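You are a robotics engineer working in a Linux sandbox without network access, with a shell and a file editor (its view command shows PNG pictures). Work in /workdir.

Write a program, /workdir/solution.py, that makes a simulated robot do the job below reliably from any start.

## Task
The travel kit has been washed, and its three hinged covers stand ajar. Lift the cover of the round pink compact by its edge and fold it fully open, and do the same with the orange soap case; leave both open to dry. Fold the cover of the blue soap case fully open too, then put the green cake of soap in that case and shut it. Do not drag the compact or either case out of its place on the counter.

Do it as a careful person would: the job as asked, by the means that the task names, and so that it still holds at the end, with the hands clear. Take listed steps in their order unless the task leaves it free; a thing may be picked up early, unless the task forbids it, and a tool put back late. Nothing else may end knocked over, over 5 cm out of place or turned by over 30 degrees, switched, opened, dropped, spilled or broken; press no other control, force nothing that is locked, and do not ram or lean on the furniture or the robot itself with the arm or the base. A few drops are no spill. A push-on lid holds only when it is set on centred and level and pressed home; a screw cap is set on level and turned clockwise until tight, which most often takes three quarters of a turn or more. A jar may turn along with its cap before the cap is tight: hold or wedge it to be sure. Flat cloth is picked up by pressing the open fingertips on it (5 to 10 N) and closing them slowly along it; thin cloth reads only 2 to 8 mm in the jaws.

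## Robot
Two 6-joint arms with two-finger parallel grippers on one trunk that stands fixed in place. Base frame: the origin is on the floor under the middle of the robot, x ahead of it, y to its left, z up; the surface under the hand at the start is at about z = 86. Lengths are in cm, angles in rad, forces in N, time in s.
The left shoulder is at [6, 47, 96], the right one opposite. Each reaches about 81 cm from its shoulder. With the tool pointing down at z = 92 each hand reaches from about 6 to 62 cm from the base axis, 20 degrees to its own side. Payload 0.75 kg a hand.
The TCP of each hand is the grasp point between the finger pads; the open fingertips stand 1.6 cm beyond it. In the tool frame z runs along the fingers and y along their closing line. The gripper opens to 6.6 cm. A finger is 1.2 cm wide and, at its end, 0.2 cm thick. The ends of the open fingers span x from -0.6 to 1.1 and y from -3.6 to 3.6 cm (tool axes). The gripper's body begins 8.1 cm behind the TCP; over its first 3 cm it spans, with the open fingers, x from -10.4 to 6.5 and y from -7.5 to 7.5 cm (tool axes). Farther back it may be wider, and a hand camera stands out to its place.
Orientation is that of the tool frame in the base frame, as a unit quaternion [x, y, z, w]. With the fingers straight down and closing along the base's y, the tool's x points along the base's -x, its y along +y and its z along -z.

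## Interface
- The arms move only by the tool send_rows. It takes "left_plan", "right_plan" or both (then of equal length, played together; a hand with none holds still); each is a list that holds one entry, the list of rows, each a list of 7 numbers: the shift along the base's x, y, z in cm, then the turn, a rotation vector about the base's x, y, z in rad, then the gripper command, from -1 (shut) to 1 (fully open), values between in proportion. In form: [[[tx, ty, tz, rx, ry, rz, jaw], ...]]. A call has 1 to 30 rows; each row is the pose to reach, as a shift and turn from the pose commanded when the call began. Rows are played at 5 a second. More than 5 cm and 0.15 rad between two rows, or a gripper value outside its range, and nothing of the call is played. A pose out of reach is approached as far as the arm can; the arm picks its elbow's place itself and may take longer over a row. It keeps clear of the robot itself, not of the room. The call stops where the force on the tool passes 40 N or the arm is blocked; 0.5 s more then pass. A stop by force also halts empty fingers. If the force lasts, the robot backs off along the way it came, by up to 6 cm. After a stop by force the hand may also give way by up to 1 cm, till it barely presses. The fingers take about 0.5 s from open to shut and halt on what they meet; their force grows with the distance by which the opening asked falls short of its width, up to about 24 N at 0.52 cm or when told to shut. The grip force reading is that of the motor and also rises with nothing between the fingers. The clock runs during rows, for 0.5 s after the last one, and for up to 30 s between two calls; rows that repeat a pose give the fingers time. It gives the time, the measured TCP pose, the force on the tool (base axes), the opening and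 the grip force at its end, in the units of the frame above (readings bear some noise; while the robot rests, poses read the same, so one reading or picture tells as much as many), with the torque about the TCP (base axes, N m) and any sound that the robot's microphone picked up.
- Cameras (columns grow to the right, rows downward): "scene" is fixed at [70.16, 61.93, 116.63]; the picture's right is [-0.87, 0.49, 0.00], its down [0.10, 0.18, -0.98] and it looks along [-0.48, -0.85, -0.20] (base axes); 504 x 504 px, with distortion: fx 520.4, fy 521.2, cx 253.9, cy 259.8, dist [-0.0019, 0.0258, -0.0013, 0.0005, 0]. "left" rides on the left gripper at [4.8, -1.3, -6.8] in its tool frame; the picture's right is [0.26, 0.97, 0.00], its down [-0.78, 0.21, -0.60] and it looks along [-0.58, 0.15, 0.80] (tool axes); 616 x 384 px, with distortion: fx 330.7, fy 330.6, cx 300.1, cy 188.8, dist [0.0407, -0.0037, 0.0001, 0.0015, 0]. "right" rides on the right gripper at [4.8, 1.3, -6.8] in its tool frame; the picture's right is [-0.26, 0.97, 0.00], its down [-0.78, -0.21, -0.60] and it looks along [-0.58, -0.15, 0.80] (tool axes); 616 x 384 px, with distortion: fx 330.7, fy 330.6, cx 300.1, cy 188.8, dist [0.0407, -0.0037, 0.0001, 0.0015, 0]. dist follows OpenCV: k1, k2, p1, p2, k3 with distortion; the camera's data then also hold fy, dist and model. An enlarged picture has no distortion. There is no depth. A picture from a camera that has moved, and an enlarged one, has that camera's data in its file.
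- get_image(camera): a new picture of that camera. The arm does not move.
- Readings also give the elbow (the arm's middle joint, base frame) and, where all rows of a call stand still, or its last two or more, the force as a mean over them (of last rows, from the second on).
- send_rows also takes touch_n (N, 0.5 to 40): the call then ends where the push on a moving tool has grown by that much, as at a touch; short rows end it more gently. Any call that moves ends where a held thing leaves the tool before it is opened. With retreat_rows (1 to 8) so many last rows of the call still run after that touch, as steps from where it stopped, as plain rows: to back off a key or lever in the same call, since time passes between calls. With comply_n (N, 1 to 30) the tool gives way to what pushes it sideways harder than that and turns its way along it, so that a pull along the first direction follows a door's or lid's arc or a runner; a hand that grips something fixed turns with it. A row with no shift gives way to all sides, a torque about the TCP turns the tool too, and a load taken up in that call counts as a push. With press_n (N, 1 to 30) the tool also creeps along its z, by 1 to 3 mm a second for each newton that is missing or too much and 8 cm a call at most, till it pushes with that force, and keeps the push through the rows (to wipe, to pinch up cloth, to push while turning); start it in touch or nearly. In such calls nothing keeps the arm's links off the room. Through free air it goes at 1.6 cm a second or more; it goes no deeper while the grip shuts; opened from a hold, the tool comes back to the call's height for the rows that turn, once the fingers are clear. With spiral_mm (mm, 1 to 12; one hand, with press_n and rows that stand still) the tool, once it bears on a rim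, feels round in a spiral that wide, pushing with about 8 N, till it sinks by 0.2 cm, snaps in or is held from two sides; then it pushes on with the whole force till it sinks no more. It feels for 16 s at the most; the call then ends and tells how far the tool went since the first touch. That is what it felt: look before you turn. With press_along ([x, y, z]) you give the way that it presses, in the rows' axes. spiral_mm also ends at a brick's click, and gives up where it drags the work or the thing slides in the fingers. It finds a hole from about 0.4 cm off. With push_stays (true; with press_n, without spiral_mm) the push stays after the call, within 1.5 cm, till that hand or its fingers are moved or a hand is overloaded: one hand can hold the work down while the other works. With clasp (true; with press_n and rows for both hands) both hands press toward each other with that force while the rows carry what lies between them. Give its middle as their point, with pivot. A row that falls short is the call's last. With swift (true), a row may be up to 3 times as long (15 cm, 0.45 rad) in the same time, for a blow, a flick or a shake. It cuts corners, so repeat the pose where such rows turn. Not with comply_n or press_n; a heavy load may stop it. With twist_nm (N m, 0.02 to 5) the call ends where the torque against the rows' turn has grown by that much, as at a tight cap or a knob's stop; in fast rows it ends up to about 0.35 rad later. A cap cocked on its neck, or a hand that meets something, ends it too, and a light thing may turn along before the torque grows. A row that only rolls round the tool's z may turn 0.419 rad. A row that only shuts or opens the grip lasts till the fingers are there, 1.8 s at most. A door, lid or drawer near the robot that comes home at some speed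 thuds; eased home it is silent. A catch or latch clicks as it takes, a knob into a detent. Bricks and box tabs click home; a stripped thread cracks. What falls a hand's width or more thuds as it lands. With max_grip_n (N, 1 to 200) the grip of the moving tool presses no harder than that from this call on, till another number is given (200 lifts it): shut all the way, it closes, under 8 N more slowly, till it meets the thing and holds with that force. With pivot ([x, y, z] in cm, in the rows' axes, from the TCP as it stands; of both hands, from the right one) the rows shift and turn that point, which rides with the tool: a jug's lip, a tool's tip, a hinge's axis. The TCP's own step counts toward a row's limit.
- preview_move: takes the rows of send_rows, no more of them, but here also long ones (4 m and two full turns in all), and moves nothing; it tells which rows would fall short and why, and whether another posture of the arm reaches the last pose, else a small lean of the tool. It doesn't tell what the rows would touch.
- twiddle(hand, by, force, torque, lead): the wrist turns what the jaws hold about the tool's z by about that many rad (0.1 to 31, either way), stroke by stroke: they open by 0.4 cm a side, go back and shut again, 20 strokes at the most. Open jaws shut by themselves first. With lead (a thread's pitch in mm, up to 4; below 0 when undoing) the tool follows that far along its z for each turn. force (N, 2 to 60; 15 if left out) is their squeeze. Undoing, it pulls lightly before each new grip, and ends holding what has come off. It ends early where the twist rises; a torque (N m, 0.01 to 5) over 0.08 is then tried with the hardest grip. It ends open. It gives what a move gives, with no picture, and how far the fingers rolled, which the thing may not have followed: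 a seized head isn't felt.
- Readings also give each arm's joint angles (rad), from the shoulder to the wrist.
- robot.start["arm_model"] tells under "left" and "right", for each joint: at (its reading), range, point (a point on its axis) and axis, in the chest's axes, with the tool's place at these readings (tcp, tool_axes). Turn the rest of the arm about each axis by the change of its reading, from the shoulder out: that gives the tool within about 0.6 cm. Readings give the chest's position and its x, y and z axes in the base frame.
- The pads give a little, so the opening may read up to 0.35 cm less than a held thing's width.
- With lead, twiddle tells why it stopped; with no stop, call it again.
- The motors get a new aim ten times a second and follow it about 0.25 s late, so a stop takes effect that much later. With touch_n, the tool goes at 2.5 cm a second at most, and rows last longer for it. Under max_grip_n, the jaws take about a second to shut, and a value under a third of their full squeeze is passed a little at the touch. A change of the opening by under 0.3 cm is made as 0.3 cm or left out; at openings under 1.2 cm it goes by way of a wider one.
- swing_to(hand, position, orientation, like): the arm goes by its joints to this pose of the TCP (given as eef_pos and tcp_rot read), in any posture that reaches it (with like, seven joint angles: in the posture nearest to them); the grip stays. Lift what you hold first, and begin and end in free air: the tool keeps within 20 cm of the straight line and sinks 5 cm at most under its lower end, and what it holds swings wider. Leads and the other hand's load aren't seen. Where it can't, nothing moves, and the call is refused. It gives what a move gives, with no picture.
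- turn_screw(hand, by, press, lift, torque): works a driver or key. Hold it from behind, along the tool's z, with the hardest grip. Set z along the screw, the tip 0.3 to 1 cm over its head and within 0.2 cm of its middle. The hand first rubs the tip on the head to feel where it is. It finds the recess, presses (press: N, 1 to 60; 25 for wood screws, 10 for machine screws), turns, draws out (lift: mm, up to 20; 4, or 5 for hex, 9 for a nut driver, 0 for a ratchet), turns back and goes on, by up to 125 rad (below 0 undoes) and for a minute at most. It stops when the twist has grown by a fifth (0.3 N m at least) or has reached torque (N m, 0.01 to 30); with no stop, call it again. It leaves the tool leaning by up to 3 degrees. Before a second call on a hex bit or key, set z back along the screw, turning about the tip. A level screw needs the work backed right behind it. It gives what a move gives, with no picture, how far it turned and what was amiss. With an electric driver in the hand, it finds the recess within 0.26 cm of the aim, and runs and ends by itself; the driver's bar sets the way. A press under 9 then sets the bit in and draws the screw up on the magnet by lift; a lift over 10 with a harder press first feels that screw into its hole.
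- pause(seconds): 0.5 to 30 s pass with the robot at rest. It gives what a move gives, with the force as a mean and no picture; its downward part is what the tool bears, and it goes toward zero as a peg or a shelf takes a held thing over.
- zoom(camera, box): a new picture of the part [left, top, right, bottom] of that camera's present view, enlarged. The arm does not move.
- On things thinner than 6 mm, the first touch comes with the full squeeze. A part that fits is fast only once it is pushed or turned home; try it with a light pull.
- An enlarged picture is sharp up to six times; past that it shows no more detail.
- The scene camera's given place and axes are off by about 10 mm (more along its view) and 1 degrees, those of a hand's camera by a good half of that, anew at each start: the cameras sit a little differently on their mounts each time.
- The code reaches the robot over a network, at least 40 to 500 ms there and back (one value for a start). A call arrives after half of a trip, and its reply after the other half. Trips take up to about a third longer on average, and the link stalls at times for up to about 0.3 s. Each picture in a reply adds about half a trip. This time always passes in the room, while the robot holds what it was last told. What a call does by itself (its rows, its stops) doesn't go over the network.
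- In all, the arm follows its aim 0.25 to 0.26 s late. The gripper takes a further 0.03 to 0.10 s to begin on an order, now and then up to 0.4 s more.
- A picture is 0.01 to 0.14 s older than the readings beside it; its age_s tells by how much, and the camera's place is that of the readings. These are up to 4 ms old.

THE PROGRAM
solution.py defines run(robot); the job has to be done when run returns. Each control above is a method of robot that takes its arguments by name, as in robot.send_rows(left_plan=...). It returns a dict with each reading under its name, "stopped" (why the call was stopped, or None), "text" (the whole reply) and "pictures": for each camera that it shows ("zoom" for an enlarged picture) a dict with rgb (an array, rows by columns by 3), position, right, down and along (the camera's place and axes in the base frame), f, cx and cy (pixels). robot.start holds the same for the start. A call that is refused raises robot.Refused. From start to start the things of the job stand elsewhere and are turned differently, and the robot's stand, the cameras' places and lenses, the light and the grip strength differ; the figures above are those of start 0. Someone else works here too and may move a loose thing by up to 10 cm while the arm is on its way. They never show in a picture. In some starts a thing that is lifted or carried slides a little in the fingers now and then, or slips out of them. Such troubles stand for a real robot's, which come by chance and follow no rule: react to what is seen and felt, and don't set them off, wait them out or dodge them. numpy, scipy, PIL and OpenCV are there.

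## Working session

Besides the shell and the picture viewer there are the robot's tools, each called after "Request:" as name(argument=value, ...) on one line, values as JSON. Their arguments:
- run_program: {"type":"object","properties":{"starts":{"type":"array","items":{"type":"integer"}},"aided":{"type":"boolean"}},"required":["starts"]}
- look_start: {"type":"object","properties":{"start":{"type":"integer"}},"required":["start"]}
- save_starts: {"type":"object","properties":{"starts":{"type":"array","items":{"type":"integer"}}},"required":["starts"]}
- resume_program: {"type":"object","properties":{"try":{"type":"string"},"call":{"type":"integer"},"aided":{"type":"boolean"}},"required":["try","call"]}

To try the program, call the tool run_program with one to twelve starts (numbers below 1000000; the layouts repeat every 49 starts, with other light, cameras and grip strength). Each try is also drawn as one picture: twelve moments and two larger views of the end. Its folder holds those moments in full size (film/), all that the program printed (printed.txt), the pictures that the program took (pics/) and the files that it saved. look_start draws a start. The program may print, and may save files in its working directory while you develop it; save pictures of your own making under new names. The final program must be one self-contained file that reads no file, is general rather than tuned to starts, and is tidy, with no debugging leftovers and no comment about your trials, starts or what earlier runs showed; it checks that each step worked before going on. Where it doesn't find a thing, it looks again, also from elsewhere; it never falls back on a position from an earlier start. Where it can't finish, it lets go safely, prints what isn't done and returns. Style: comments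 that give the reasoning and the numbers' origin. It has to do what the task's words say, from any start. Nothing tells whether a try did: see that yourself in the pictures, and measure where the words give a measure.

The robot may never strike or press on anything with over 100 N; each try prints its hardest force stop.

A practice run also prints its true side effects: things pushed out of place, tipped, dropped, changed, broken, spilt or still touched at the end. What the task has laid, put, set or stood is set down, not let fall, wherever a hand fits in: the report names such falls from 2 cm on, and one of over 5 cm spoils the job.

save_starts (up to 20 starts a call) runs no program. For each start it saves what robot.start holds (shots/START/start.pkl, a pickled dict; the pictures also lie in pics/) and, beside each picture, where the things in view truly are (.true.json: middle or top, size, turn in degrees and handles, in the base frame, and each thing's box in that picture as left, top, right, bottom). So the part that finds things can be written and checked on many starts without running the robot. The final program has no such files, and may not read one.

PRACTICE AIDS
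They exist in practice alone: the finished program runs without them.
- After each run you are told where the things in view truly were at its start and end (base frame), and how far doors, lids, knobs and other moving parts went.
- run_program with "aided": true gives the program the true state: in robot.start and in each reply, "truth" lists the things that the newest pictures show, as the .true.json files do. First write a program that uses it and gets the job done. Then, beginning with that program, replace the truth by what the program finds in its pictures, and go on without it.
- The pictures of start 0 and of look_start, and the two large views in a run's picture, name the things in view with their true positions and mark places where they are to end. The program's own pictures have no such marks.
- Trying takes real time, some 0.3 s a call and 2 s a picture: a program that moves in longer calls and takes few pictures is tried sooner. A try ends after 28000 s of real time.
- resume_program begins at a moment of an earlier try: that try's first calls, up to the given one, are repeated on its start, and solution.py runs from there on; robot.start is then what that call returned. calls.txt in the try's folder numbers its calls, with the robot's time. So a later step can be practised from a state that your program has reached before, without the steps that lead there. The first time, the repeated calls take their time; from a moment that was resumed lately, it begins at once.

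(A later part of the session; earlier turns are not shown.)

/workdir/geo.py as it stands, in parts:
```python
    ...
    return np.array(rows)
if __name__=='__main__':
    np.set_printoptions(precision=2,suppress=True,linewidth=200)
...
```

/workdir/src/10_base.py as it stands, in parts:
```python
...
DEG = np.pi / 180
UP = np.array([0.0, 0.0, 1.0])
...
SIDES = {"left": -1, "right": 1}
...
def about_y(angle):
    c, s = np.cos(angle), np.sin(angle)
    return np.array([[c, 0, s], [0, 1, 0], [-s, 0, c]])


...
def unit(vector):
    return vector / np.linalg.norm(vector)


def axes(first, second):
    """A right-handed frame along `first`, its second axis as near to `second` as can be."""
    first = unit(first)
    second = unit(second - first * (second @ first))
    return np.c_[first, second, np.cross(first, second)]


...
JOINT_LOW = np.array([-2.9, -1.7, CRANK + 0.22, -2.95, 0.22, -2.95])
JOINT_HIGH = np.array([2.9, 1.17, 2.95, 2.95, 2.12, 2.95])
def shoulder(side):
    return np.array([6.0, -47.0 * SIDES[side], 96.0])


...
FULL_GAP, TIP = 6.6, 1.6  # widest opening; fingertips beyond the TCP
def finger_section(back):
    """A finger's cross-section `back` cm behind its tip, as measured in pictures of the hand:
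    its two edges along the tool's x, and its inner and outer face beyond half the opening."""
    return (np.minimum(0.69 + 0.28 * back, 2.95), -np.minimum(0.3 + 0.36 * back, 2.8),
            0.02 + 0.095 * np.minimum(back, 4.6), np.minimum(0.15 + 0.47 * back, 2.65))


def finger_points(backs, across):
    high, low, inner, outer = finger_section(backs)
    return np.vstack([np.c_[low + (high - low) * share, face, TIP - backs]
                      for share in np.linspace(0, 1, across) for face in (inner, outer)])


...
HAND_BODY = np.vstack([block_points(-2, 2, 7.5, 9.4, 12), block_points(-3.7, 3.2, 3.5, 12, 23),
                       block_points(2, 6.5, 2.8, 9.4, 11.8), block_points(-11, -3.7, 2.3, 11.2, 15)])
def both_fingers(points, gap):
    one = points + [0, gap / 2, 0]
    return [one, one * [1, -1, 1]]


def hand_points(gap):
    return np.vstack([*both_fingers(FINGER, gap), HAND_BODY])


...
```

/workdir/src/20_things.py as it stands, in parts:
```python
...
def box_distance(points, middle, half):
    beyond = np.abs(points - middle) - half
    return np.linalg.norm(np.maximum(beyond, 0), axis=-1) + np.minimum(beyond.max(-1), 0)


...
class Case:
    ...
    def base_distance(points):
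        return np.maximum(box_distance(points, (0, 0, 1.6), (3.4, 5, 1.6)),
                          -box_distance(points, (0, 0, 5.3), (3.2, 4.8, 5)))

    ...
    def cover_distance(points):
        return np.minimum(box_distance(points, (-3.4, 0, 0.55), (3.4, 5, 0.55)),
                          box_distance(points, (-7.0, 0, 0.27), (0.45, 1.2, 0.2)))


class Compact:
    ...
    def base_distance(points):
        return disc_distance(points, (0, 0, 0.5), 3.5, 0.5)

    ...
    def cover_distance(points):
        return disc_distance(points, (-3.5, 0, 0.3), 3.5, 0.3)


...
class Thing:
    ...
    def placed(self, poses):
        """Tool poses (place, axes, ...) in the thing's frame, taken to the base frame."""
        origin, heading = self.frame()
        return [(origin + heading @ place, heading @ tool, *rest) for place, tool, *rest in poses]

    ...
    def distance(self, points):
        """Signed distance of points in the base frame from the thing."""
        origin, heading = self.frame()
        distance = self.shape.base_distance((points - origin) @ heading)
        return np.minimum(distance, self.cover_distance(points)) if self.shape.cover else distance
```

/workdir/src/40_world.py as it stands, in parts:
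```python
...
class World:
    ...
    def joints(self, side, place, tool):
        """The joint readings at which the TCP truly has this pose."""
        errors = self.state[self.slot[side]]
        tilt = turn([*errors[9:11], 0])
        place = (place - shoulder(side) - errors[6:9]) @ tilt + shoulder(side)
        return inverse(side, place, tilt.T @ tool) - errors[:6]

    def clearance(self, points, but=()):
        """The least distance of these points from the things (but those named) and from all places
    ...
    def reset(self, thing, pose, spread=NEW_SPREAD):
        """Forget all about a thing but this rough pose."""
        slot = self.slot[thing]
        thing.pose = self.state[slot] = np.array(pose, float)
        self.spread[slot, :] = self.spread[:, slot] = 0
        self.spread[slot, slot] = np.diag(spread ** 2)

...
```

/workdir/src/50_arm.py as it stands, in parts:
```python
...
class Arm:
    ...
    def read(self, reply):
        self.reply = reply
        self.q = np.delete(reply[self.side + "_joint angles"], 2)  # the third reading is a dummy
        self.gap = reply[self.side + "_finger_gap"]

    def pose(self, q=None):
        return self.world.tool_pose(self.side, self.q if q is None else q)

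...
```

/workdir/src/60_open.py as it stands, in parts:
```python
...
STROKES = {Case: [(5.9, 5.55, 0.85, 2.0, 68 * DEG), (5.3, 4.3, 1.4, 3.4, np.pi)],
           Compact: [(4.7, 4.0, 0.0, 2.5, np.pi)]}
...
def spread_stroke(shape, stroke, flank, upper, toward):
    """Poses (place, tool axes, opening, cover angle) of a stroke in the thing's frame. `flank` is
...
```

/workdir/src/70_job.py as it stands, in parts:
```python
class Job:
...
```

```bash
cd /workdir && cat > search2.py <<'E'
import pickle,sys,time,glob
exec(''.join(open(f).read() for f in sorted(glob.glob('src/[12]*.py'))))
from scipy.optimize import differential_evolution
np.set_printoptions(precision=2,suppress=True,linewidth=220)
FIN=finger_points(np.r_[np.arange(0,5,0.15),5:9.2:0.7],5)
def rrect(p,hx,hy,r):
    q=np.abs(p[:,:2])-[hx-r,hy-r];return np.linalg.norm(np.maximum(q,0),axis=1)+np.minimum(q.max(1),0)-r
def ext(d,z,z0,z1):
    q=np.c_[d,np.abs(z-(z0+z1)/2)-(z1-z0)/2];return np.linalg.norm(np.maximum(q,0),axis=1)+np.minimum(q.max(1),0)
def sdf(shape,a,P):
    Q=(P-shape.hinge)@about_y(a)
    if shape is Compact: return shape.base_distance(P),shape.cover_distance(Q)
    return np.minimum(ext(np.abs(rrect(P,3.3,4.9,1.1))-0.1,P[:,2],0,3.2),P[:,2]-0.2),np.minimum(ext(rrect(Q+[3.4,0,0],3.4,5,1.2),Q[:,2],0,1.1),box_distance(Q,(-7.0,0,0.27),(0.45,1.2,0.2)))
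def perim(s,hx,hy,r):
    # s: arc length from the front middle
    a=hy-r;b=a+r*np.pi/2
    if s<a: return np.array([-hx,s])
    if s<b: t=(s-a)/r;return np.array([-hx+r-r*np.cos(t),a+r*np.sin(t)])
    return np.array([-hx+r+s-b,hy])
def stroke(shape,x,bearing,upper,last,n=5):
    sa,sb,bA,bB,uA,uB,rad=x
    if shape is Case: rim=np.r_[perim(sa,3.2,4.8,1.0),3.2];e=perim(sb,3.4,5,1.2)-[3.4,0]
    else: rim=np.r_[perim(sa*rad/3.5,rad,rad,rad),1.0];e=perim(sb,3.5,3.5,3.5)-[3.5,0]
    edge=lambda a:shape.hinge+about_y(a)@np.r_[e,0]
    def contact(b,f,o,u):
        s=finger_section(b);u=u if upper>0 else 1-u
        return np.array([s[1]+u*(s[0]-s[1]),f*(o/2+s[3]),TIP-b])
    span=lambda o:contact(bB,upper,o,uB)-contact(bA,-upper,o,uA)
    A=np.arange(4,160,6)*DEG;O=np.linspace(0,6.6,8)
    R=np.interp([np.linalg.norm(span(o)) for o in O],[np.linalg.norm(edge(a)-rim) for a in A],A)
    lo=np.interp(last,R,O);toward=np.array([-np.cos(bearing),np.sin(bearing),0.8]);out=[]
    for o in np.r_[0,np.linspace(1.3,max(lo,1.3),n-1)]:
        a=np.interp(o,O,R);t=axes(edge(a)-rim,toward)@axes(span(o),-UP).T
        out.append((rim-t@contact(bA,-upper,o,uA),t,o,a,edge(a),rim))
    return out
def table(shape,x,bearing,upper,first,last):
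    rows=[]
    for p,t,o,a,B,Ap in stroke(shape,x,bearing,upper,last):
        f=both_fingers(FIN,o);fb,fa=(f if upper>0 else f[::-1]);fa=fa@t.T+p;fb=fb@t.T+p;an=max(a,first)
        da=sdf(shape,an,fa);db=sdf(shape,an,fb);body=HAND_BODY@t.T+p;dc=sdf(shape,an,body)
        nB=t@np.array([0,upper*0.905,0.425]);tan=unit(np.cross([0,1,0],B-shape.hinge))
        rows.append([o,a/DEG,np.arctan2(-t[1,2],t[0,2])/DEG,np.arcsin(-t[2,2])/DEG,da[0].min(),da[1].min(),db[0].min(),db[1].min(),min(dc[0].min(),dc[1].min()),body[:,2].min(),np.arccos(nB@tan)/DEG,shape.hinge[0]-Ap[0]])
    return np.array(rows)
def cost(x,shape,bearing,first,last,slit):
    T=table(shape,x,bearing,1,first,last);h=lambda v:np.maximum(v,0)
    c=20*h(-0.08-T[:,4]).max()+20*h(-0.08-T[1:,7]).max()+10*h(slit-T[0,7])+10*h(0.35-T[:,5]).max()+10*h(0.3-T[:,6]).max()+3*h(1.2-T[:,8]).max()
    c+=0.3*h(last/DEG-T[-1,1])+1.5*h(3.2-T[:,9].min())+0.1*h(5-T[:,9].min())+0.03*h(T[1:,10].max()-35)+0.5*h(4.5-T[0,11])+0.1*h(T[1,1]-first/DEG-10)
    c+=0.08*h(np.abs(T[1:,2]-bearing/DEG)-6).max()+0.01*np.ptp(T[:,2])
    return c
JOBS={'c1':(Case,29.8,60,0.35),'c2':(Case,60,134,0.7),'c2a':(Case,58,95,0.7),'c3':(Case,92,134,0.8),'p':(Compact,50,129,0.4),'p1':(Compact,50,88,0.4),'p2':(Compact,85,129,0.7)}
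if __name__=='__main__':
  shape,first,last,slit=JOBS[sys.argv[1]]
  for b in map(float,sys.argv[2:]):
    bounds=[(0,10),(0,10.5),(0.85,2.5),(1.6,5),(0,1),(0,1),(3,3)] if shape is Case else [(0,6),(0,7),(0,0),(1.5,5),(0,1),(0,1),(1.0,2.8)]
    r=differential_evolution(cost,bounds,args=(shape,b*DEG,first*DEG,last*DEG,slit),popsize=10,maxiter=45,tol=1e-3,seed=1,polish=False)
    T=table(shape,r.x,b*DEG,1,first*DEG,last*DEG)
    print(sys.argv[1],b,'cost %.2f'%r.fun,r.x,'az',T[[0,1,-1],2].round(),'el',T[[0,1,-1],3].round(),'a',T[[0,1,-1],1].round(),'g%.1f slit %.2f low %.1f fr %.0f d %.1f pen %.2f %.2f'%(T[-1,0],T[0,7],T[:,9].min(),T[1:,10].max(),T[0,11],T[:,4].min(),T[1:,7].min()),flush=True)
E
python3 search2.py c1 0 20 40 60 80 100 > v/a.txt & python3 search2.py c2 0 20 40 60 80 100 > v/b.txt; wait; cat v/a.txt v/b.txt;  python3 search2.py p 0 20 40 60 80 > v/a.txt & python3 search2.py c3 20 40 60 80 100 > v/b.txt; wait; cat v/a.txt v/b.txt
```

```text
c1 0.0 cost 0.04 [3.06 3.07 1.04 3.09 0.18 0.36 3.  ] az [0. 0. 0.] el [51. 44. 46.] a [25. 35. 60.] g4.2 slit 0.35 low 4.6 fr 35 d 6.6 pen -0.03 0.02
c1 20.0 cost 0.08 [3.75 3.61 1.07 3.05 0.94 0.54 3.  ] az [20. 20. 21.] el [49. 43. 44.] a [26. 35. 60.] g4.2 slit 0.35 low 4.3 fr 35 d 6.6 pen 0.02 -0.02
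c1 40.0 cost 0.14 [4.37 4.03 1.04 2.83 0.98 0.35 3.  ] az [40. 40. 40.] el [44. 39. 39.] a [26. 35. 60.] g4.2 slit 0.37 low 3.7 fr 35 d 6.4 pen -0.01 -0.06
c1 60.0 cost 0.32 [4.13 4.57 0.93 2.87 0.97 0.47 3.  ] az [61. 58. 56.] el [41. 35. 33.] a [25. 35. 60.] g4.2 slit 0.35 low 3.2 fr 38 d 6.5 pen -0.01 -0.03
c1 80.0 cost 2.18 [4.63 4.91 0.87 2.64 0.99 0.42 3.  ] az [79. 76. 71.] el [37. 29. 26.] a [25. 35. 60.] g4.1 slit 0.35 low 2.3 fr 42 d 6.3 pen -0.01 -0.07
c1 100.0 cost 4.32 [5.01 5.23 0.93 3.86 0.93 0.38 3.  ] az [102.  97.  93.] el [42. 34. 30.] a [39. 48. 60.] g2.6 slit 0.09 low 3.3 fr 53 d 6.0 pen -0.06 -0.02
c2 0.0 cost 0.04 [5.39 5.79 2.42 4.77 0.   0.   3.  ] az [1. 1. 5.] el [56. 55. 80.] a [ 46.  59. 134.] g6.2 slit 1.04 low 5.1 fr 29 d 5.6 pen -0.08 -0.04
c2 20.0 cost 5.71 [5.61 7.13 2.35 2.86 0.01 0.   3.  ] az [23. 22. 48.] el [46. 43. 65.] a [ 30.  48. 134.] g6.0 slit 1.48 low 3.5 fr 38 d 5.4 pen -0.10 -0.07
c2 40.0 cost 5.98 [ 6.92 10.17  2.43  1.63  0.42  0.    3.  ] az [55. 49. 60.] el [45. 45. 49.] a [  4.  60. 134.] g2.5 slit 0.92 low 3.4 fr 37 d 4.1 pen -0.10 -0.07
c2 60.0 cost 4.33 [2.86 6.47 0.94 4.67 0.27 1.   3.  ] az [82. 76. 85.] el [47. 46. 45.] a [ 45.  56. 126.] g6.6 slit 0.87 low 4.6 fr 44 d 6.6 pen -0.08 -0.06
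c2 80.0 cost 0.77 [4.93 7.68 2.31 4.1  0.91 0.99 3.  ] az [92. 83. 88.] el [43. 40. 41.] a [ 36.  55. 134.] g5.4 slit 0.73 low 4.2 fr 47 d 6.0 pen -0.04 -0.08
c2 100.0 cost 1.14 [5.28 7.42 1.64 3.91 0.99 0.98 3.  ] az [103.  94.  93.] el [40. 36. 38.] a [ 39.  56. 134.] g5.6 slit 0.70 low 3.8 fr 50 d 5.7 pen -0.01 -0.05
p 0.0 cost 6.57 [4.31 2.54 0.   3.72 0.01 0.74 2.4 ] az [1. 0. 2.] el [57. 55. 82.] a [ 45.  55. 129.] g6.6 slit 0.41 low 4.7 fr 31 d 4.3 pen -0.00 -0.29
p 20.0 cost 9.23 [4.5  4.34 0.   2.03 0.79 0.97 2.72] az [31. 24. 56.] el [54. 47. 67.] a [ 29.  42. 129.] g6.6 slit 0.99 low 3.3 fr 35 d 4.3 pen -0.06 -0.29
p 40.0 cost 9.00 [4.34 4.54 0.   2.16 1.   0.88 2.63] az [56. 46. 73.] el [54. 46. 55.] a [ 30.  43. 129.] g6.4 slit 0.74 low 3.2 fr 37 d 4.4 pen -0.00 -0.29
p 60.0 cost 4.84 [2.12 4.53 0.   3.47 0.99 1.   2.43] az [89. 77. 86.] el [48. 46. 45.] a [ 39.  51. 129.] g6.6 slit 0.38 low 3.9 fr 45 d 5.5 pen -0.01 -0.09
p 80.0 cost 3.53 [2.63 4.71 0.   3.26 1.   1.   2.73] az [98. 86. 89.] el [45. 42. 40.] a [ 39.  50. 129.] g6.5 slit 0.40 low 3.0 fr 49 d 5.5 pen -0.00 -0.00
c3 20.0 cost 5.68 [6.46 7.84 1.48 1.65 0.24 0.01 3.  ] az [23. 20. 45.] el [45. 39. 63.] a [ 21.  42. 134.] g5.6 slit 2.94 low 3.2 fr 38 d 4.5 pen -0.10 -0.07
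c3 40.0 cost 6.79 [ 6.5  10.37  2.23  1.8   0.23  1.    3.  ] az [70. 64. 69.] el [49. 50. 51.] a [  4.  40. 134.] g2.6 slit 1.51 low 4.3 fr 51 d 4.5 pen -0.10 -0.07
c3 60.0 cost 2.94 [5.83 7.47 1.08 3.82 1.   0.99 3.  ] az [97. 85. 95.] el [58. 54. 49.] a [ 47.  62. 134.] g5.1 slit 1.93 low 6.0 fr 49 d 5.1 pen 0.03 -0.08
c3 80.0 cost 0.59 [6.45 8.61 1.49 2.59 0.98 0.99 3.  ] az [93. 79. 86.] el [43. 38. 40.] a [ 26.  54. 134.] g4.3 slit 1.93 low 4.1 fr 47 d 4.5 pen -0.03 -0.08
c3 100.0 cost 0.53 [5.87 9.47 2.31 4.58 1.   0.95 3.  ] az [113. 104. 105.] el [40. 39. 39.] a [ 50.  88. 134.] g2.5 slit 0.87 low 3.6 fr 45 d 5.1 pen 0.03 -0.04
```

```bash
cd /workdir && cat > search3.py <<'E'
# stroke library search: edges as curves, fingers as convex polytopes, true contact normals
from search2 import *
def curve(hx,hy,r):
    s=np.arange(0,hy+2*hx-r-0.6,0.05);c=np.array([perim(x,hx,hy,r) for x in s]);return np.vstack([c*[1,-1],c])
RIM=np.vstack([np.c_[c,np.full(len(c),3.2)] for c in(curve(3.2,4.8,1.0),curve(3.4,5,1.2)[::3])])
def lidcurve(shape):
    c=(curve(3.4,5,1.2)-[3.4,0]) if shape is Case else curve(3.5,3.5,3.5)-[3.5,0]
    P=np.c_[c,np.zeros(len(c))]
    if shape is Case: P=np.vstack([P,np.c_[np.full(13,-7.4),np.linspace(-1.2,1.2,13),np.full(13,0.1)]])
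    return P
LID={Case:lidcurve(Case),Compact:lidcurve(Compact)}
def fdist(P,p,t,o,f):
    L=(P-p)@t;b=TIP-L[:,2];y=f*L[:,1]-o/2;x=L[:,0]
    return np.maximum.reduce([(y-0.15-0.47*b)*0.905,y-2.65,-y,(x-0.69-0.28*b)*0.963,(-x-0.3-0.36*b)*0.941,np.abs(x)-2.9,-b])
def normal(P,p,t,o,f):
    return unit(np.array([fdist(P,p-e,t,o,f).min()-fdist(P,p+e,t,o,f).min() for e in np.eye(3)*0.25])+1e-9)
FS=finger_points(np.r_[0,0.5,1,2,3,4.6,7,9],2)
def table(shape,x,upper,first,last):
    rows=[]
    for k,(p,t,o,a,B,Ap) in enumerate(stroke(shape,x[:7],x[7]*DEG,upper,last)):
        an=max(a,first);lid=LID[shape]@about_y(an).T+shape.hinge
        f=both_fingers(FS,o);fb,fa=(f if upper>0 else f[::-1]);fa=fa@t.T+p;fb=fb@t.T+p
        da=sdf(shape,an,fa);db=sdf(shape,an,fb);body=HAND_BODY@t.T+p;dc=sdf(shape,an,body)
        rimc=shape is Case and x[6]>2
        aa=fdist(RIM,p,t,o,-upper).min() if shape is Case else 1
        lb=LID[shape]@about_y(a).T+shape.hinge
        nB=normal(lb,p,t,o,upper);tan=unit(np.cross([0,1,0],B-shape.hinge))
        frA=np.arccos(-normal(RIM,p,t,o,-upper)[2])/DEG if shape is Case else 0
        rows.append([o,a/DEG,np.arctan2(-t[1,2],t[0,2])/DEG,np.arcsin(-t[2,2])/DEG,min(aa,da[0].min()+(0 if shape is Compact else -0.3)),min(da[1].min(),fdist(lid,p,t,o,-upper).min()),min(db[0].min(),fdist(RIM,p,t,o,upper).min() if shape is Case else 9),min(db[1].min()-(0.25 if k else 0),fdist(lid,p,t,o,upper).min()),min(dc[0].min(),dc[1].min()),body[:,2].min(),np.arccos(nB@tan)/DEG,shape.hinge[0]-Ap[0],frA])
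    return np.array(rows)
def cost(x,shape,az,first,last,slit):
    T=table(shape,x,1,first,last);h=lambda v:np.maximum(v,0)
    c=15*h(-0.1-T[:,4]).max()+15*h(-0.1-T[1:,7]).max()+10*h(slit-T[0,7])+10*h(0.35-T[:,5]).max()+10*h(0.25-T[:,6]).max()+3*h(1.2-T[:,8]).max()
    c+=0.3*h(last/DEG-T[-1,1])+1.0*h(3.2-T[:,9].min())+0.1*h(5-T[:,9].min())+0.04*h(T[1:,10].max()-30)+0.04*h(T[:,12].max()-35)+0.5*h(4.5-T[0,11])+0.1*h(T[1,1]-first/DEG-10)+0.3*h(T[-1,0]-6.0)
    c+=0.08*h(np.abs(T[1:,2]-az)-10).max()+0.01*np.ptp(T[:,2])+0.02*h(T[:,3].max()-55)
    return c
if __name__=='__main__':
 for job in sys.argv[1:]:
  name,az=job.split(':');az=float(az);shape,first,last,slit=JOBS[name]
  bounds=([(0,9),(0,9.5),(0.85,2.5),(1.6,5.5),(0,1),(0,1),(3,3)] if shape is Case else [(0,6),(0,7),(0,0),(1.5,5.5),(0,1),(0,1),(0,2.6)])+[(az-45,az+25)]
  r=differential_evolution(cost,bounds,args=(shape,az,first*DEG,last*DEG,slit),popsize=10,maxiter=70,tol=1e-3,seed=1,polish=False)
  T=table(shape,r.x,1,first*DEG,last*DEG)
  print(job,'cost %.2f'%r.fun,r.x,'az',T[[0,1,-1],2].round(),'el',T[[0,1,-1],3].round(),'a',T[[0,1,-1],1].round(),'g%.1f slit %.2f low %.1f fr %.0f %.0f d %.1f pen %.2f %.2f'%(T[-1,0],T[0,7],T[:,9].min(),T[1:,10].max(),T[:,12].max(),T[0,11],T[:,4].min(),T[1:,7].min()),flush=True)
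E
(timeout 560 python3 search3.py c1:0 c1:25 c1:45 c1:65 c1:85 c2:0 c2:30 c2:50 c2:70 c2:90 > v/a.txt &  timeout 560 python3 search3.py p:0 p:30 p:50 p:75 p1:0 p2:0 c2a:0 c2a:45 c3:30 c3:50 > v/b.txt; wait); cat v/a.txt v/b.txt
```

```text
c1:0 cost 0.15 [2.86 4.07 1.32 3.18 0.11 0.72 3.   5.05] az [8. 6. 7.] el [44. 40. 43.] a [26. 36. 60.] g4.1 slit 0.35 low 3.8 fr 30 18 d 6.6 pen -0.08 -0.08
c1:25 cost 0.15 [ 4.36  4.24  1.36  3.16  0.91  0.69  3.   14.97] az [15. 15. 16.] el [44. 40. 43.] a [26. 36. 60.] g4.0 slit 0.36 low 3.6 fr 30 18 d 6.4 pen -0.07 -0.09
c1:45 cost 0.26 [ 4.35  3.83  1.2   2.72  0.99  0.24  3.   36.08] az [36. 36. 36.] el [40. 36. 38.] a [26. 35. 60.] g4.2 slit 0.35 low 3.2 fr 32 11 d 6.5 pen -0.08 -0.10
c1:65 cost 0.95 [ 4.33  4.83  1.21  2.99  0.98  0.69  3.   58.42] az [59. 56. 55.] el [40. 33. 33.] a [25. 35. 60.] g4.0 slit 0.35 low 2.8 fr 36 11 d 6.5 pen -0.10 -0.10
c1:85 cost 2.54 [ 4.31  4.93  1.2   2.98  0.95  0.69  3.   63.  ] az [63. 60. 58.] el [38. 32. 32.] a [25. 35. 60.] g4.0 slit 0.35 low 2.6 fr 36 12 d 6.5 pen -0.10 -0.09
c2:0 cost 7.17 [ 6.71  5.54  0.86  3.77  0.61  0.    3.   -2.44] az [-2. -2. -7.] el [47. 49. 81.] a [ 47.  59. 134.] g6.0 slit 0.88 low 5.2 fr 63 29 d 4.3 pen -0.23 -0.10
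c2:30 cost 11.14 [ 6.1   6.76  1.46  3.04  1.    0.95  3.   12.84] az [17. 16. 45.] el [55. 50. 73.] a [ 34.  50. 134.] g6.0 slit 1.11 low 5.4 fr 47 59 d 4.9 pen -0.08 -0.66
c2:50 cost 9.55 [ 6.42  7.07  1.45  2.29  0.99  0.71  3.   38.57] az [38. 37. 65.] el [37. 35. 55.] a [ 28.  46. 134.] g6.0 slit 1.79 low 3.0 fr 23 36 d 4.5 pen -0.08 -0.67
c2:70 cost 3.28 [ 5.98  7.63  1.64  3.28  0.99  1.    3.   91.57] az [91. 84. 88.] el [39. 34. 38.] a [ 37.  56. 134.] g5.1 slit 0.76 low 3.3 fr 43 14 d 5.0 pen -0.10 -0.22
c2:90 cost 2.38 [ 6.05  7.87  1.38  2.92  0.98  1.    3.   96.44] az [96. 87. 89.] el [39. 33. 37.] a [ 33.  52. 134.] g5.2 slit 0.70 low 3.3 fr 44 16 d 4.9 pen -0.03 -0.20
p:0 cost 8.58 [ 5.28  1.75  0.    4.25  0.38  0.57  1.46 -1.19] az [-0. -0.  1.] el [48. 49. 83.] a [ 44.  56. 129.] g5.9 slit 0.41 low 3.1 fr 25 0 d 3.6 pen -0.00 -0.49
p:30 cost 8.75 [2.62 1.9  0.   4.19 0.97 0.93 1.14 5.68] az [15. 12. 48.] el [56. 55. 78.] a [ 46.  56. 127.] g6.6 slit 0.40 low 4.7 fr 26 0 d 4.3 pen -0.00 -0.43
p:50 cost 7.77 [ 0.59  2.65  0.    4.16  1.    0.86  0.92 22.25] az [38. 34. 73.] el [51. 50. 64.] a [ 43.  54. 129.] g6.6 slit 0.41 low 3.9 fr 27 0 d 4.4 pen -0.00 -0.39
p:75 cost 4.59 [ 3.2   4.96  0.    2.93  1.    1.    2.56 73.02] az [94. 81. 87.] el [47. 43. 42.] a [ 37.  50. 129.] g6.1 slit 0.40 low 3.2 fr 47 0 d 5.1 pen -0.00 -0.21
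p1:0 cost 2.53 [0.06 0.13 0.   4.5  0.99 0.66 2.19 1.22] az [3. 3. 3.] el [70. 65. 68.] a [45. 53. 88.] g5.3 slit 0.40 low 6.6 fr 37 0 d 5.7 pen -0.00 -0.10
p2:0 cost 6.91 [ 3.06  2.29  0.    4.88  0.48  0.84  1.32 -7.48] az [11.  5.  7.] el [71. 70. 89.] a [ 58.  68. 129.] g5.7 slit 2.59 low 7.5 fr 17 0 d 4.3 pen -0.01 -0.37
c2a:0 cost 0.97 [ 3.14  5.21  1.53  5.31  0.32  0.9   3.   -7.99] az [20.  9.  1.] el [71. 69. 73.] a [48. 58. 95.] g5.0 slit 0.96 low 8.4 fr 12 45 d 6.6 pen -0.09 -0.10
c2a:45 cost 0.43 [ 5.41  5.98  1.66  4.33  0.97  0.99  3.   36.67] az [48. 46. 55.] el [58. 54. 57.] a [44. 56. 95.] g4.5 slit 0.72 low 6.0 fr 37 34 d 5.6 pen -0.09 -0.10
c3:30 cost 5.97 [ 6.06  8.63  1.55  4.36  0.96  1.    3.   54.99] az [112. 101. 106.] el [57. 55. 50.] a [ 59.  82. 134.] g3.3 slit 0.81 low 5.7 fr 34 32 d 4.9 pen -0.06 -0.12
c3:50 cost 3.56 [ 5.36  8.31  1.65  4.35  0.98  1.    3.   69.94] az [112.  99. 101.] el [50. 49. 44.] a [ 46.  66. 134.] g4.3 slit 1.27 low 4.9 fr 33 27 d 5.6 pen -0.07 -0.10
```

```bash
cd /workdir && cat > twhy.py <<'E'
import pickle,sys,time,glob
exec(''.join(open(f).read() for f in sorted(glob.glob('src/*.py'))))
L=pickle.load(open('layouts.pkl','rb'))
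class R: start=pickle.load(open('shots/0/start.pkl','rb'))
for s in [0,10,11,14,15,19,21,22,28,29,33,39,42,45,47,48]:
    J=Job(R);W=J.world;o=L[s]
    for k,a in(('compact',125),('orange',130),('blue',68),('soap',0)): W.reset(getattr(W,k),[*o[k][:2],(o[k][2]+90)*DEG,a*DEG])
    th=W.blue;res=[]
    for flank,upper,b in product((1,-1),(1,-1),range(20,120,6)):
        st=th.placed(spread_stroke(Case,STROKES[Case][1],flank,upper,np.array([-np.cos(b*DEG),flank*np.sin(b*DEG),0.8])))
        for arm in J.arms:
            Q=np.array([arm.joints(p,t) for p,t,_,_ in st]);m=np.minimum(Q-JOINT_LOW,JOINT_HIGH-Q).min(0)
            if m.min()<-0.2: continue
            P=np.vstack([hand_points(g)@t.T+p for p,t,g,_ in st[::2]])
            res.append((m.min(),arm.side[0],flank,upper,b,int(m.argmin()),round(W.clearance(P,W.things),1),[round(float(t.distance(P).min()),1) for t in (W.compact,W.orange,W.soap)]))
    res.sort(key=lambda r:-min(r[0],0.15,r[6]/10,min(r[7])/10))
    print(s,'L%.0f R%.0f'%tuple(np.linalg.norm(th.pose[:2]-shoulder(x)[:2]) for x in SIDES),*['| %.2f %s%+d%+d b%d j%d dome %.1f %s'%r for r in res[:3]])
E
python3 twhy.py
```

```text
0 L73 R65 | 0.21 l+1+1 b98 j4 dome 4.4 [14.4, 0.4, 4.0] | 0.11 l+1+1 b104 j4 dome 4.3 [14.3, 0.4, 4.0] | 0.28 l+1+1 b92 j4 dome 4.5 [14.4, 0.2, 4.1]
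10 L84 R65 | 0.29 r-1+1 b20 j1 dome 2.9 [3.6, 11.7, 6.8] | 0.35 r-1+1 b26 j1 dome 2.8 [2.8, 12.1, 6.4] | 0.38 r-1+1 b32 j1 dome 2.6 [2.1, 12.6, 6.0]
11 L58 R63 | 0.16 r-1-1 b20 j2 dome 2.3 [13.1, 2.7, 5.0] | 0.23 r-1-1 b26 j2 dome 2.1 [12.6, 2.8, 4.9] | 0.26 r-1-1 b32 j1 dome 2.0 [12.0, 3.0, 4.9]
14 L65 R54 | 0.20 r+1+1 b20 j2 dome 1.4 [3.4, 16.4, 9.2] | 0.21 r+1-1 b20 j1 dome 1.1 [3.7, 18.0, 9.2] | 0.25 r+1+1 b26 j1 dome 0.7 [2.8, 17.6, 9.2]
15 L60 R80 | 0.10 l-1-1 b26 j2 dome 0.7 [15.0, 4.7, 14.4] | 0.14 l-1+1 b26 j2 dome 0.2 [15.0, 2.3, 14.4] | 0.24 l-1-1 b32 j1 dome -0.1 [15.1, 4.2, 14.4]
19 L59 R68 | 0.49 l+1+1 b20 j1 dome 3.8 [11.9, 1.9, 10.6] | 0.54 l+1+1 b26 j1 dome 4.5 [12.8, 1.5, 10.5] | 0.52 l+1+1 b32 j4 dome 4.9 [13.8, 1.2, 10.4]
21 L59 R73 | 0.46 l-1-1 b20 j1 dome 1.4 [20.2, 0.8, 15.5] | 0.50 l-1-1 b26 j1 dome 0.7 [20.3, 0.5, 15.5] | 0.55 l-1-1 b32 j1 dome 0.7 [20.2, -0.2, 15.6]
22 L63 R79 | -0.15 l-1-1 b56 j2 dome -2.8 [9.4, 5.0, 5.4] | -0.05 l-1+1 b56 j2 dome -3.1 [9.3, 2.5, 5.4] | 0.42 l-1+1 b116 j1 dome -3.2 [9.3, 0.6, 5.8]
28 L65 R69 | 0.00 r+1+1 b92 j2 dome 1.4 [0.5, 12.3, 6.3] | 0.03 r+1-1 b92 j1 dome 4.3 [-0.0, 12.1, 6.4] | 0.09 r+1+1 b98 j1 dome 1.3 [-0.1, 12.3, 6.3]
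29 L62 R68 | 0.15 l+1+1 b20 j2 dome 5.9 [13.9, -0.5, 7.1] | 0.27 l+1+1 b26 j1 dome 6.7 [14.5, -0.5, 7.0] | 0.33 l+1+1 b32 j1 dome 7.3 [15.1, -0.5, 6.9]
33 L75 R64 | 0.07 r+1+1 b44 j2 dome 2.1 [0.3, 17.4, 13.7] | 0.21 r+1+1 b50 j1 dome 2.6 [-0.0, 17.5, 13.6] | 0.04 r+1-1 b44 j5 dome 2.5 [-0.1, 17.4, 13.6]
39 L67 R53 | 0.37 r+1+1 b20 j1 dome 1.8 [1.4, 16.4, 10.9] | 0.41 r+1+1 b26 j1 dome 1.7 [1.1, 17.7, 10.9] | 0.38 r+1-1 b20 j1 dome 1.9 [1.1, 18.3, 10.9]
42 L69 R64 | 0.26 l-1+1 b86 j1 dome 7.7 [11.6, -0.3, -0.1] | 0.21 r-1+1 b86 j5 dome 7.7 [11.6, -0.3, -0.1] | 0.08 l-1+1 b38 j2 dome 3.0 [11.6, -0.4, 4.6]
45 L79 R66 | 0.12 r-1+1 b50 j2 dome 1.8 [1.3, 17.7, 10.3] | 0.15 r-1+1 b56 j1 dome 1.5 [0.9, 18.3, 10.3] | 0.07 r-1+1 b44 j2 dome 2.1 [1.7, 17.1, 10.4]
47 L62 R73 | 0.36 l-1+1 b110 j4 dome 8.1 [13.2, 0.1, 7.5] | 0.09 l-1+1 b56 j4 dome 8.1 [13.2, 0.0, 11.4] | 0.06 l-1-1 b62 j4 dome 6.2 [13.1, 0.0, 11.5]
48 L64 R77 | 0.09 r+1+1 b104 j1 dome 3.7 [-0.1, 8.8, 6.1] | 0.11 r+1+1 b116 j4 dome 4.7 [-0.1, 8.8, 5.4] | 0.05 r+1-1 b116 j5 dome 6.5 [-0.2, 8.8, 0.5]
```

```bash
cd /workdir && cat > tfam.py <<'E'
from search3 import *
def show(name,shape,x,first,last,bs):
    for b in bs:
        T=table(shape,np.r_[x,b],1,first*DEG,last*DEG)
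        print(name,b,'az',T[[0,1,-1],2].round(),'el',T[[0,1,-1],3].round(),'a',T[[0,1,-1],1].round(),'g%.1f slit %.2f low %.1f frB %s frA %.0f penA %.2f penB %s A-lid %.1f B-base %.1f body %.1f'%(T[-1,0],T[0,7],T[:,9].min(),T[1:,10].round(),T[:,12].max(),T[:,4].min(),T[1:,7],T[:,5].min(),T[:,6].min(),T[:,8].min()))
S=lambda d:3.8+np.pi/2+(5.6-d)   # rim arc length for a point d from the hinge
E=lambda r:3.8+0.6*np.pi+(5.6-r)
if __name__=='__main__':
    print([perim(s,3.2,4.8,1.0) for s in(4.35,4.7)],[perim(s,3.4,5,1.2)-[3.4,0] for s in(4.1,4.3,4.8,5.1)])
    show('F1a',Case,[4.1,4.1,1.1,3.0,0.9,0.5,3],29.8,62,(0,15,30,45))
    show('F1b',Case,[4.5,4.85,1.0,2.85,1,0.6,3],29.8,62,(45,60,75,90))
    show('F1c',Case,[S(5.9),E(5.55),0.85,2.0,1,1,3],29.8,68,(50,70,90))
    show('F2',Case,[S(5.3),E(4.3),1.4,3.4,1,1,3],62,134,(20,40,60,80,100,120))
    show('F2b',Case,[S(5.5),E(4.7),1.2,4.2,1,1,3],64,134,(20,40,60,80,100,120))
    show('F3',Case,[S(5.3),E(4.5),1.2,5.5,1,1,3],95,134,(0,20,40,60,80,100,120))
E
python3 tfam.py
```

```text
[array([-3.05,  4.32]), array([-2.82,  4.58])] [array([-6.76,  4.1 ]), array([-6.7 ,  4.29]), array([-6.41,  4.69]), array([-6.16,  4.86])]
F1a 0 az [0. 0. 0.] el [47. 42. 45.] a [25. 35. 62.] g4.4 slit -0.06 low 4.1 frB [35. 25. 17. 10.] frA 20 penA -0.29 penB [-0.33 -0.28 -0.26 -0.24] A-lid 1.1 B-base 0.3 body 3.9
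F1a 15 az [16. 15. 16.] el [47. 42. 44.] a [25. 35. 62.] g4.4 slit 0.21 low 4.0 frB [34. 24. 16.  9.] frA 18 penA -0.25 penB [-0.03 -0.01  0.   -0.08] A-lid 1.4 B-base 0.3 body 3.8
F1a 30 az [31. 30. 31.] el [46. 40. 42.] a [25. 35. 62.] g4.4 slit 0.36 low 3.8 frB [34. 25. 18. 12.] frA 17 penA -0.22 penB [ 0.   -0.   -0.02 -0.17] A-lid 1.9 B-base 0.4 body 3.6
F1a 45 az [46. 45. 45.] el [45. 38. 38.] a [25. 35. 62.] g4.4 slit 0.32 low 3.5 frB [36. 28. 22. 18.] frA 18 penA -0.19 penB [-0.04 -0.07 -0.1  -0.23] A-lid 2.0 B-base 0.4 body 3.3
F1b 45 az [48. 45. 45.] el [45. 39. 39.] a [25. 35. 62.] g4.2 slit 0.24 low 3.7 frB [36. 28. 21. 17.] frA 18 penA -0.30 penB [-0.04 -0.01 -0.02 -0.18] A-lid 1.9 B-base 0.4 body 3.5
F1b 60 az [61. 58. 57.] el [42. 35. 34.] a [25. 35. 62.] g4.2 slit 0.32 low 3.1 frB [38. 31. 25. 22.] frA 15 penA -0.30 penB [ 0.    0.   -0.04 -0.21] A-lid 1.9 B-base 0.3 body 2.9
F1b 75 az [75. 72. 68.] el [39. 31. 29.] a [25. 35. 62.] g4.2 slit 0.31 low 2.5 frB [41. 35. 30. 27.] frA 14 penA -0.30 penB [-0.02 -0.04 -0.08 -0.21] A-lid 2.0 B-base 0.2 body 2.3
F1b 90 az [89. 85. 78.] el [36. 27. 23.] a [25. 35. 62.] g4.2 slit 0.22 low 1.7 frB [45. 39. 35. 31.] frA 17 penA -0.30 penB [-0.1  -0.14 -0.19 -0.24] A-lid 1.9 B-base 0.1 body 1.5
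F1c 50 az [52. 48. 48.] el [43. 34. 36.] a [19. 31. 68.] g4.7 slit 0.46 low 2.6 frB [37. 28. 23. 16.] frA 16 penA -0.29 penB [-0.24 -0.24 -0.25 -0.25] A-lid 2.0 B-base 0.3 body 2.4
F1c 70 az [69. 64. 62.] el [37. 28. 29.] a [19. 31. 68.] g4.7 slit 0.59 low 1.6 frB [39. 32. 27. 20.] frA 11 penA -0.31 penB [-0.24 -0.24 -0.25 -0.25] A-lid 2.0 B-base 0.1 body 1.4
F1c 90 az [86. 81. 74.] el [31. 22. 22.] a [19. 31. 68.] g4.7 slit 0.60 low 0.5 frB [42. 36. 30. 25.] frA 8 penA -0.33 penB [-0.24 -0.24 -0.25 -0.25] A-lid 1.7 B-base 0.1 body 0.3
F2 20 az [40. 32. 68.] el [68. 61. 71.] a [ 37.  52. 134.] g6.0 slit 0.62 low 7.2 frB [35. 20.  2. 36.] frA 52 penA -0.06 penB [-0.1  -0.41 -0.23 -0.76] A-lid 3.3 B-base 0.3 body 3.1
F2 40 az [62. 53. 80.] el [60. 54. 58.] a [ 37.  52. 134.] g6.0 slit 0.73 low 6.3 frB [40. 26. 10. 20.] frA 36 penA 0.01 penB [ 0.11 -0.23 -0.19 -0.78] A-lid 3.4 B-base 0.4 body 3.4
F2 60 az [76. 69. 85.] el [53. 47. 48.] a [ 37.  52. 134.] g6.0 slit 0.83 low 5.2 frB [43. 32. 16.  9.] frA 26 penA 0.01 penB [ 0.32 -0.07 -0.15 -0.65] A-lid 2.9 B-base 0.4 body 3.6
F2 80 az [88. 80. 88.] el [45. 39. 41.] a [ 37.  52. 134.] g6.0 slit 0.97 low 4.0 frB [46. 36. 21.  2.] frA 18 penA 0.01 penB [ 0.5  -0.02 -0.12 -0.34] A-lid 2.6 B-base 0.5 body 3.8
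F2 100 az [98. 91. 90.] el [37. 31. 37.] a [ 37.  52. 134.] g6.0 slit 0.87 low 2.6 frB [49. 38. 25.  1.] frA 14 penA -0.02 penB [ 0.46  0.01 -0.08 -0.21] A-lid 2.4 B-base 0.3 body 2.4
F2 120 az [109. 101.  90.] el [29. 23. 35.] a [ 37.  52. 134.] g6.0 slit 0.72 low 1.2 frB [51. 42. 26.  2.] frA 12 penA -0.01 penB [ 0.4   0.01 -0.05 -0.2 ] A-lid 2.1 B-base 0.3 body 1.0
F2b 20 az [50. 40. 82.] el [73. 68. 72.] a [ 47.  60. 134.] g6.0 slit 0.53 low 8.5 frB [21. 18. 12. 31.] frA 51 penA -0.18 penB [-0.24 -0.31 -0.13 -0.75] A-lid 3.2 B-base 0.3 body 2.8
F2b 40 az [71. 62. 89.] el [66. 61. 59.] a [ 47.  60. 134.] g6.0 slit 0.60 low 7.6 frB [38. 31. 17. 15.] frA 39 penA -0.13 penB [-0.13 -0.19 -0.02 -0.77] A-lid 3.2 B-base 0.3 body 3.0
F2b 60 az [85. 77. 93.] el [58. 53. 49.] a [ 47.  60. 134.] g6.0 slit 0.59 low 6.1 frB [49. 38. 22.  5.] frA 30 penA -0.14 penB [-0.03 -0.06  0.01 -0.47] A-lid 2.8 B-base 0.3 body 3.1
F2b 80 az [96. 88. 95.] el [50. 45. 42.] a [ 47.  60. 134.] g6.0 slit 0.57 low 5.1 frB [54. 42. 26.  1.] frA 26 penA -0.17 penB [-0.02  0.    0.01 -0.19] A-lid 2.5 B-base 0.1 body 3.2
F2b 100 az [106.  98.  96.] el [43. 37. 38.] a [ 47.  60. 134.] g6.0 slit 0.48 low 3.7 frB [57. 44. 29.  6.] frA 17 penA -0.27 penB [-0.01  0.01  0.01 -0.12] A-lid 2.2 B-base 0.1 body 3.3
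F2b 120 az [116. 108.  96.] el [35. 29. 37.] a [ 47.  60. 134.] g6.0 slit 0.39 low 2.2 frB [59. 47. 34.  9.] frA 13 penA -0.10 penB [-0.02  0.01  0.01 -0.1 ] A-lid 1.9 B-base 0.1 body 2.0
F3 0 az [106.  25. 170.] el [88. 87. 83.] a [ 68.  81. 134.] g4.5 slit 1.90 low 10.1 frB [14.  2. 27. 60.] frA 71 penA -0.23 penB [ 1.02  0.04 -0.21 -0.8 ] A-lid 4.4 B-base -0.1 body 0.9
F3 20 az [ 96.  81. 115.] el [79. 77. 72.] a [ 68.  81. 134.] g4.5 slit 1.69 low 9.0 frB [23.  9.  8. 37.] frA 53 penA -0.17 penB [ 0.93  0.05 -0.15 -0.71] A-lid 4.0 B-base -0.1 body 1.5
F3 40 az [101.  92. 108.] el [69. 67. 59.] a [ 68.  81. 134.] g4.5 slit 1.46 low 7.5 frB [29. 16.  1. 20.] frA 42 penA -0.13 penB [ 0.8   0.05 -0.07 -0.34] A-lid 3.5 B-base 0.1 body 1.7
F3 60 az [106.  99. 108.] el [61. 58. 50.] a [ 68.  81. 134.] g4.5 slit 1.36 low 6.0 frB [32. 23.  6. 10.] frA 34 penA -0.11 penB [ 0.77  0.04  0.01 -0.21] A-lid 3.0 B-base 0.3 body 1.9
F3 80 az [111. 104. 108.] el [53. 50. 44.] a [ 68.  81. 134.] g4.5 slit 1.26 low 5.0 frB [34. 25. 11.  3.] frA 29 penA -0.10 penB [ 0.73  0.04  0.01 -0.14] A-lid 2.8 B-base 0.2 body 2.0
F3 100 az [116. 109. 108.] el [46. 43. 40.] a [ 68.  81. 134.] g4.5 slit 1.17 low 4.4 frB [37. 29. 16.  2.] frA 18 penA -0.27 penB [ 0.69  0.04  0.01 -0.1 ] A-lid 2.5 B-base 0.1 body 2.1
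F3 120 az [122. 114. 109.] el [39. 36. 38.] a [ 68.  81. 134.] g4.5 slit 1.06 low 3.8 frB [40. 29. 18.  3.] frA 16 penA -0.10 penB [ 0.65  0.04  0.01 -0.09] A-lid 2.3 B-base 0.1 body 2.2
```

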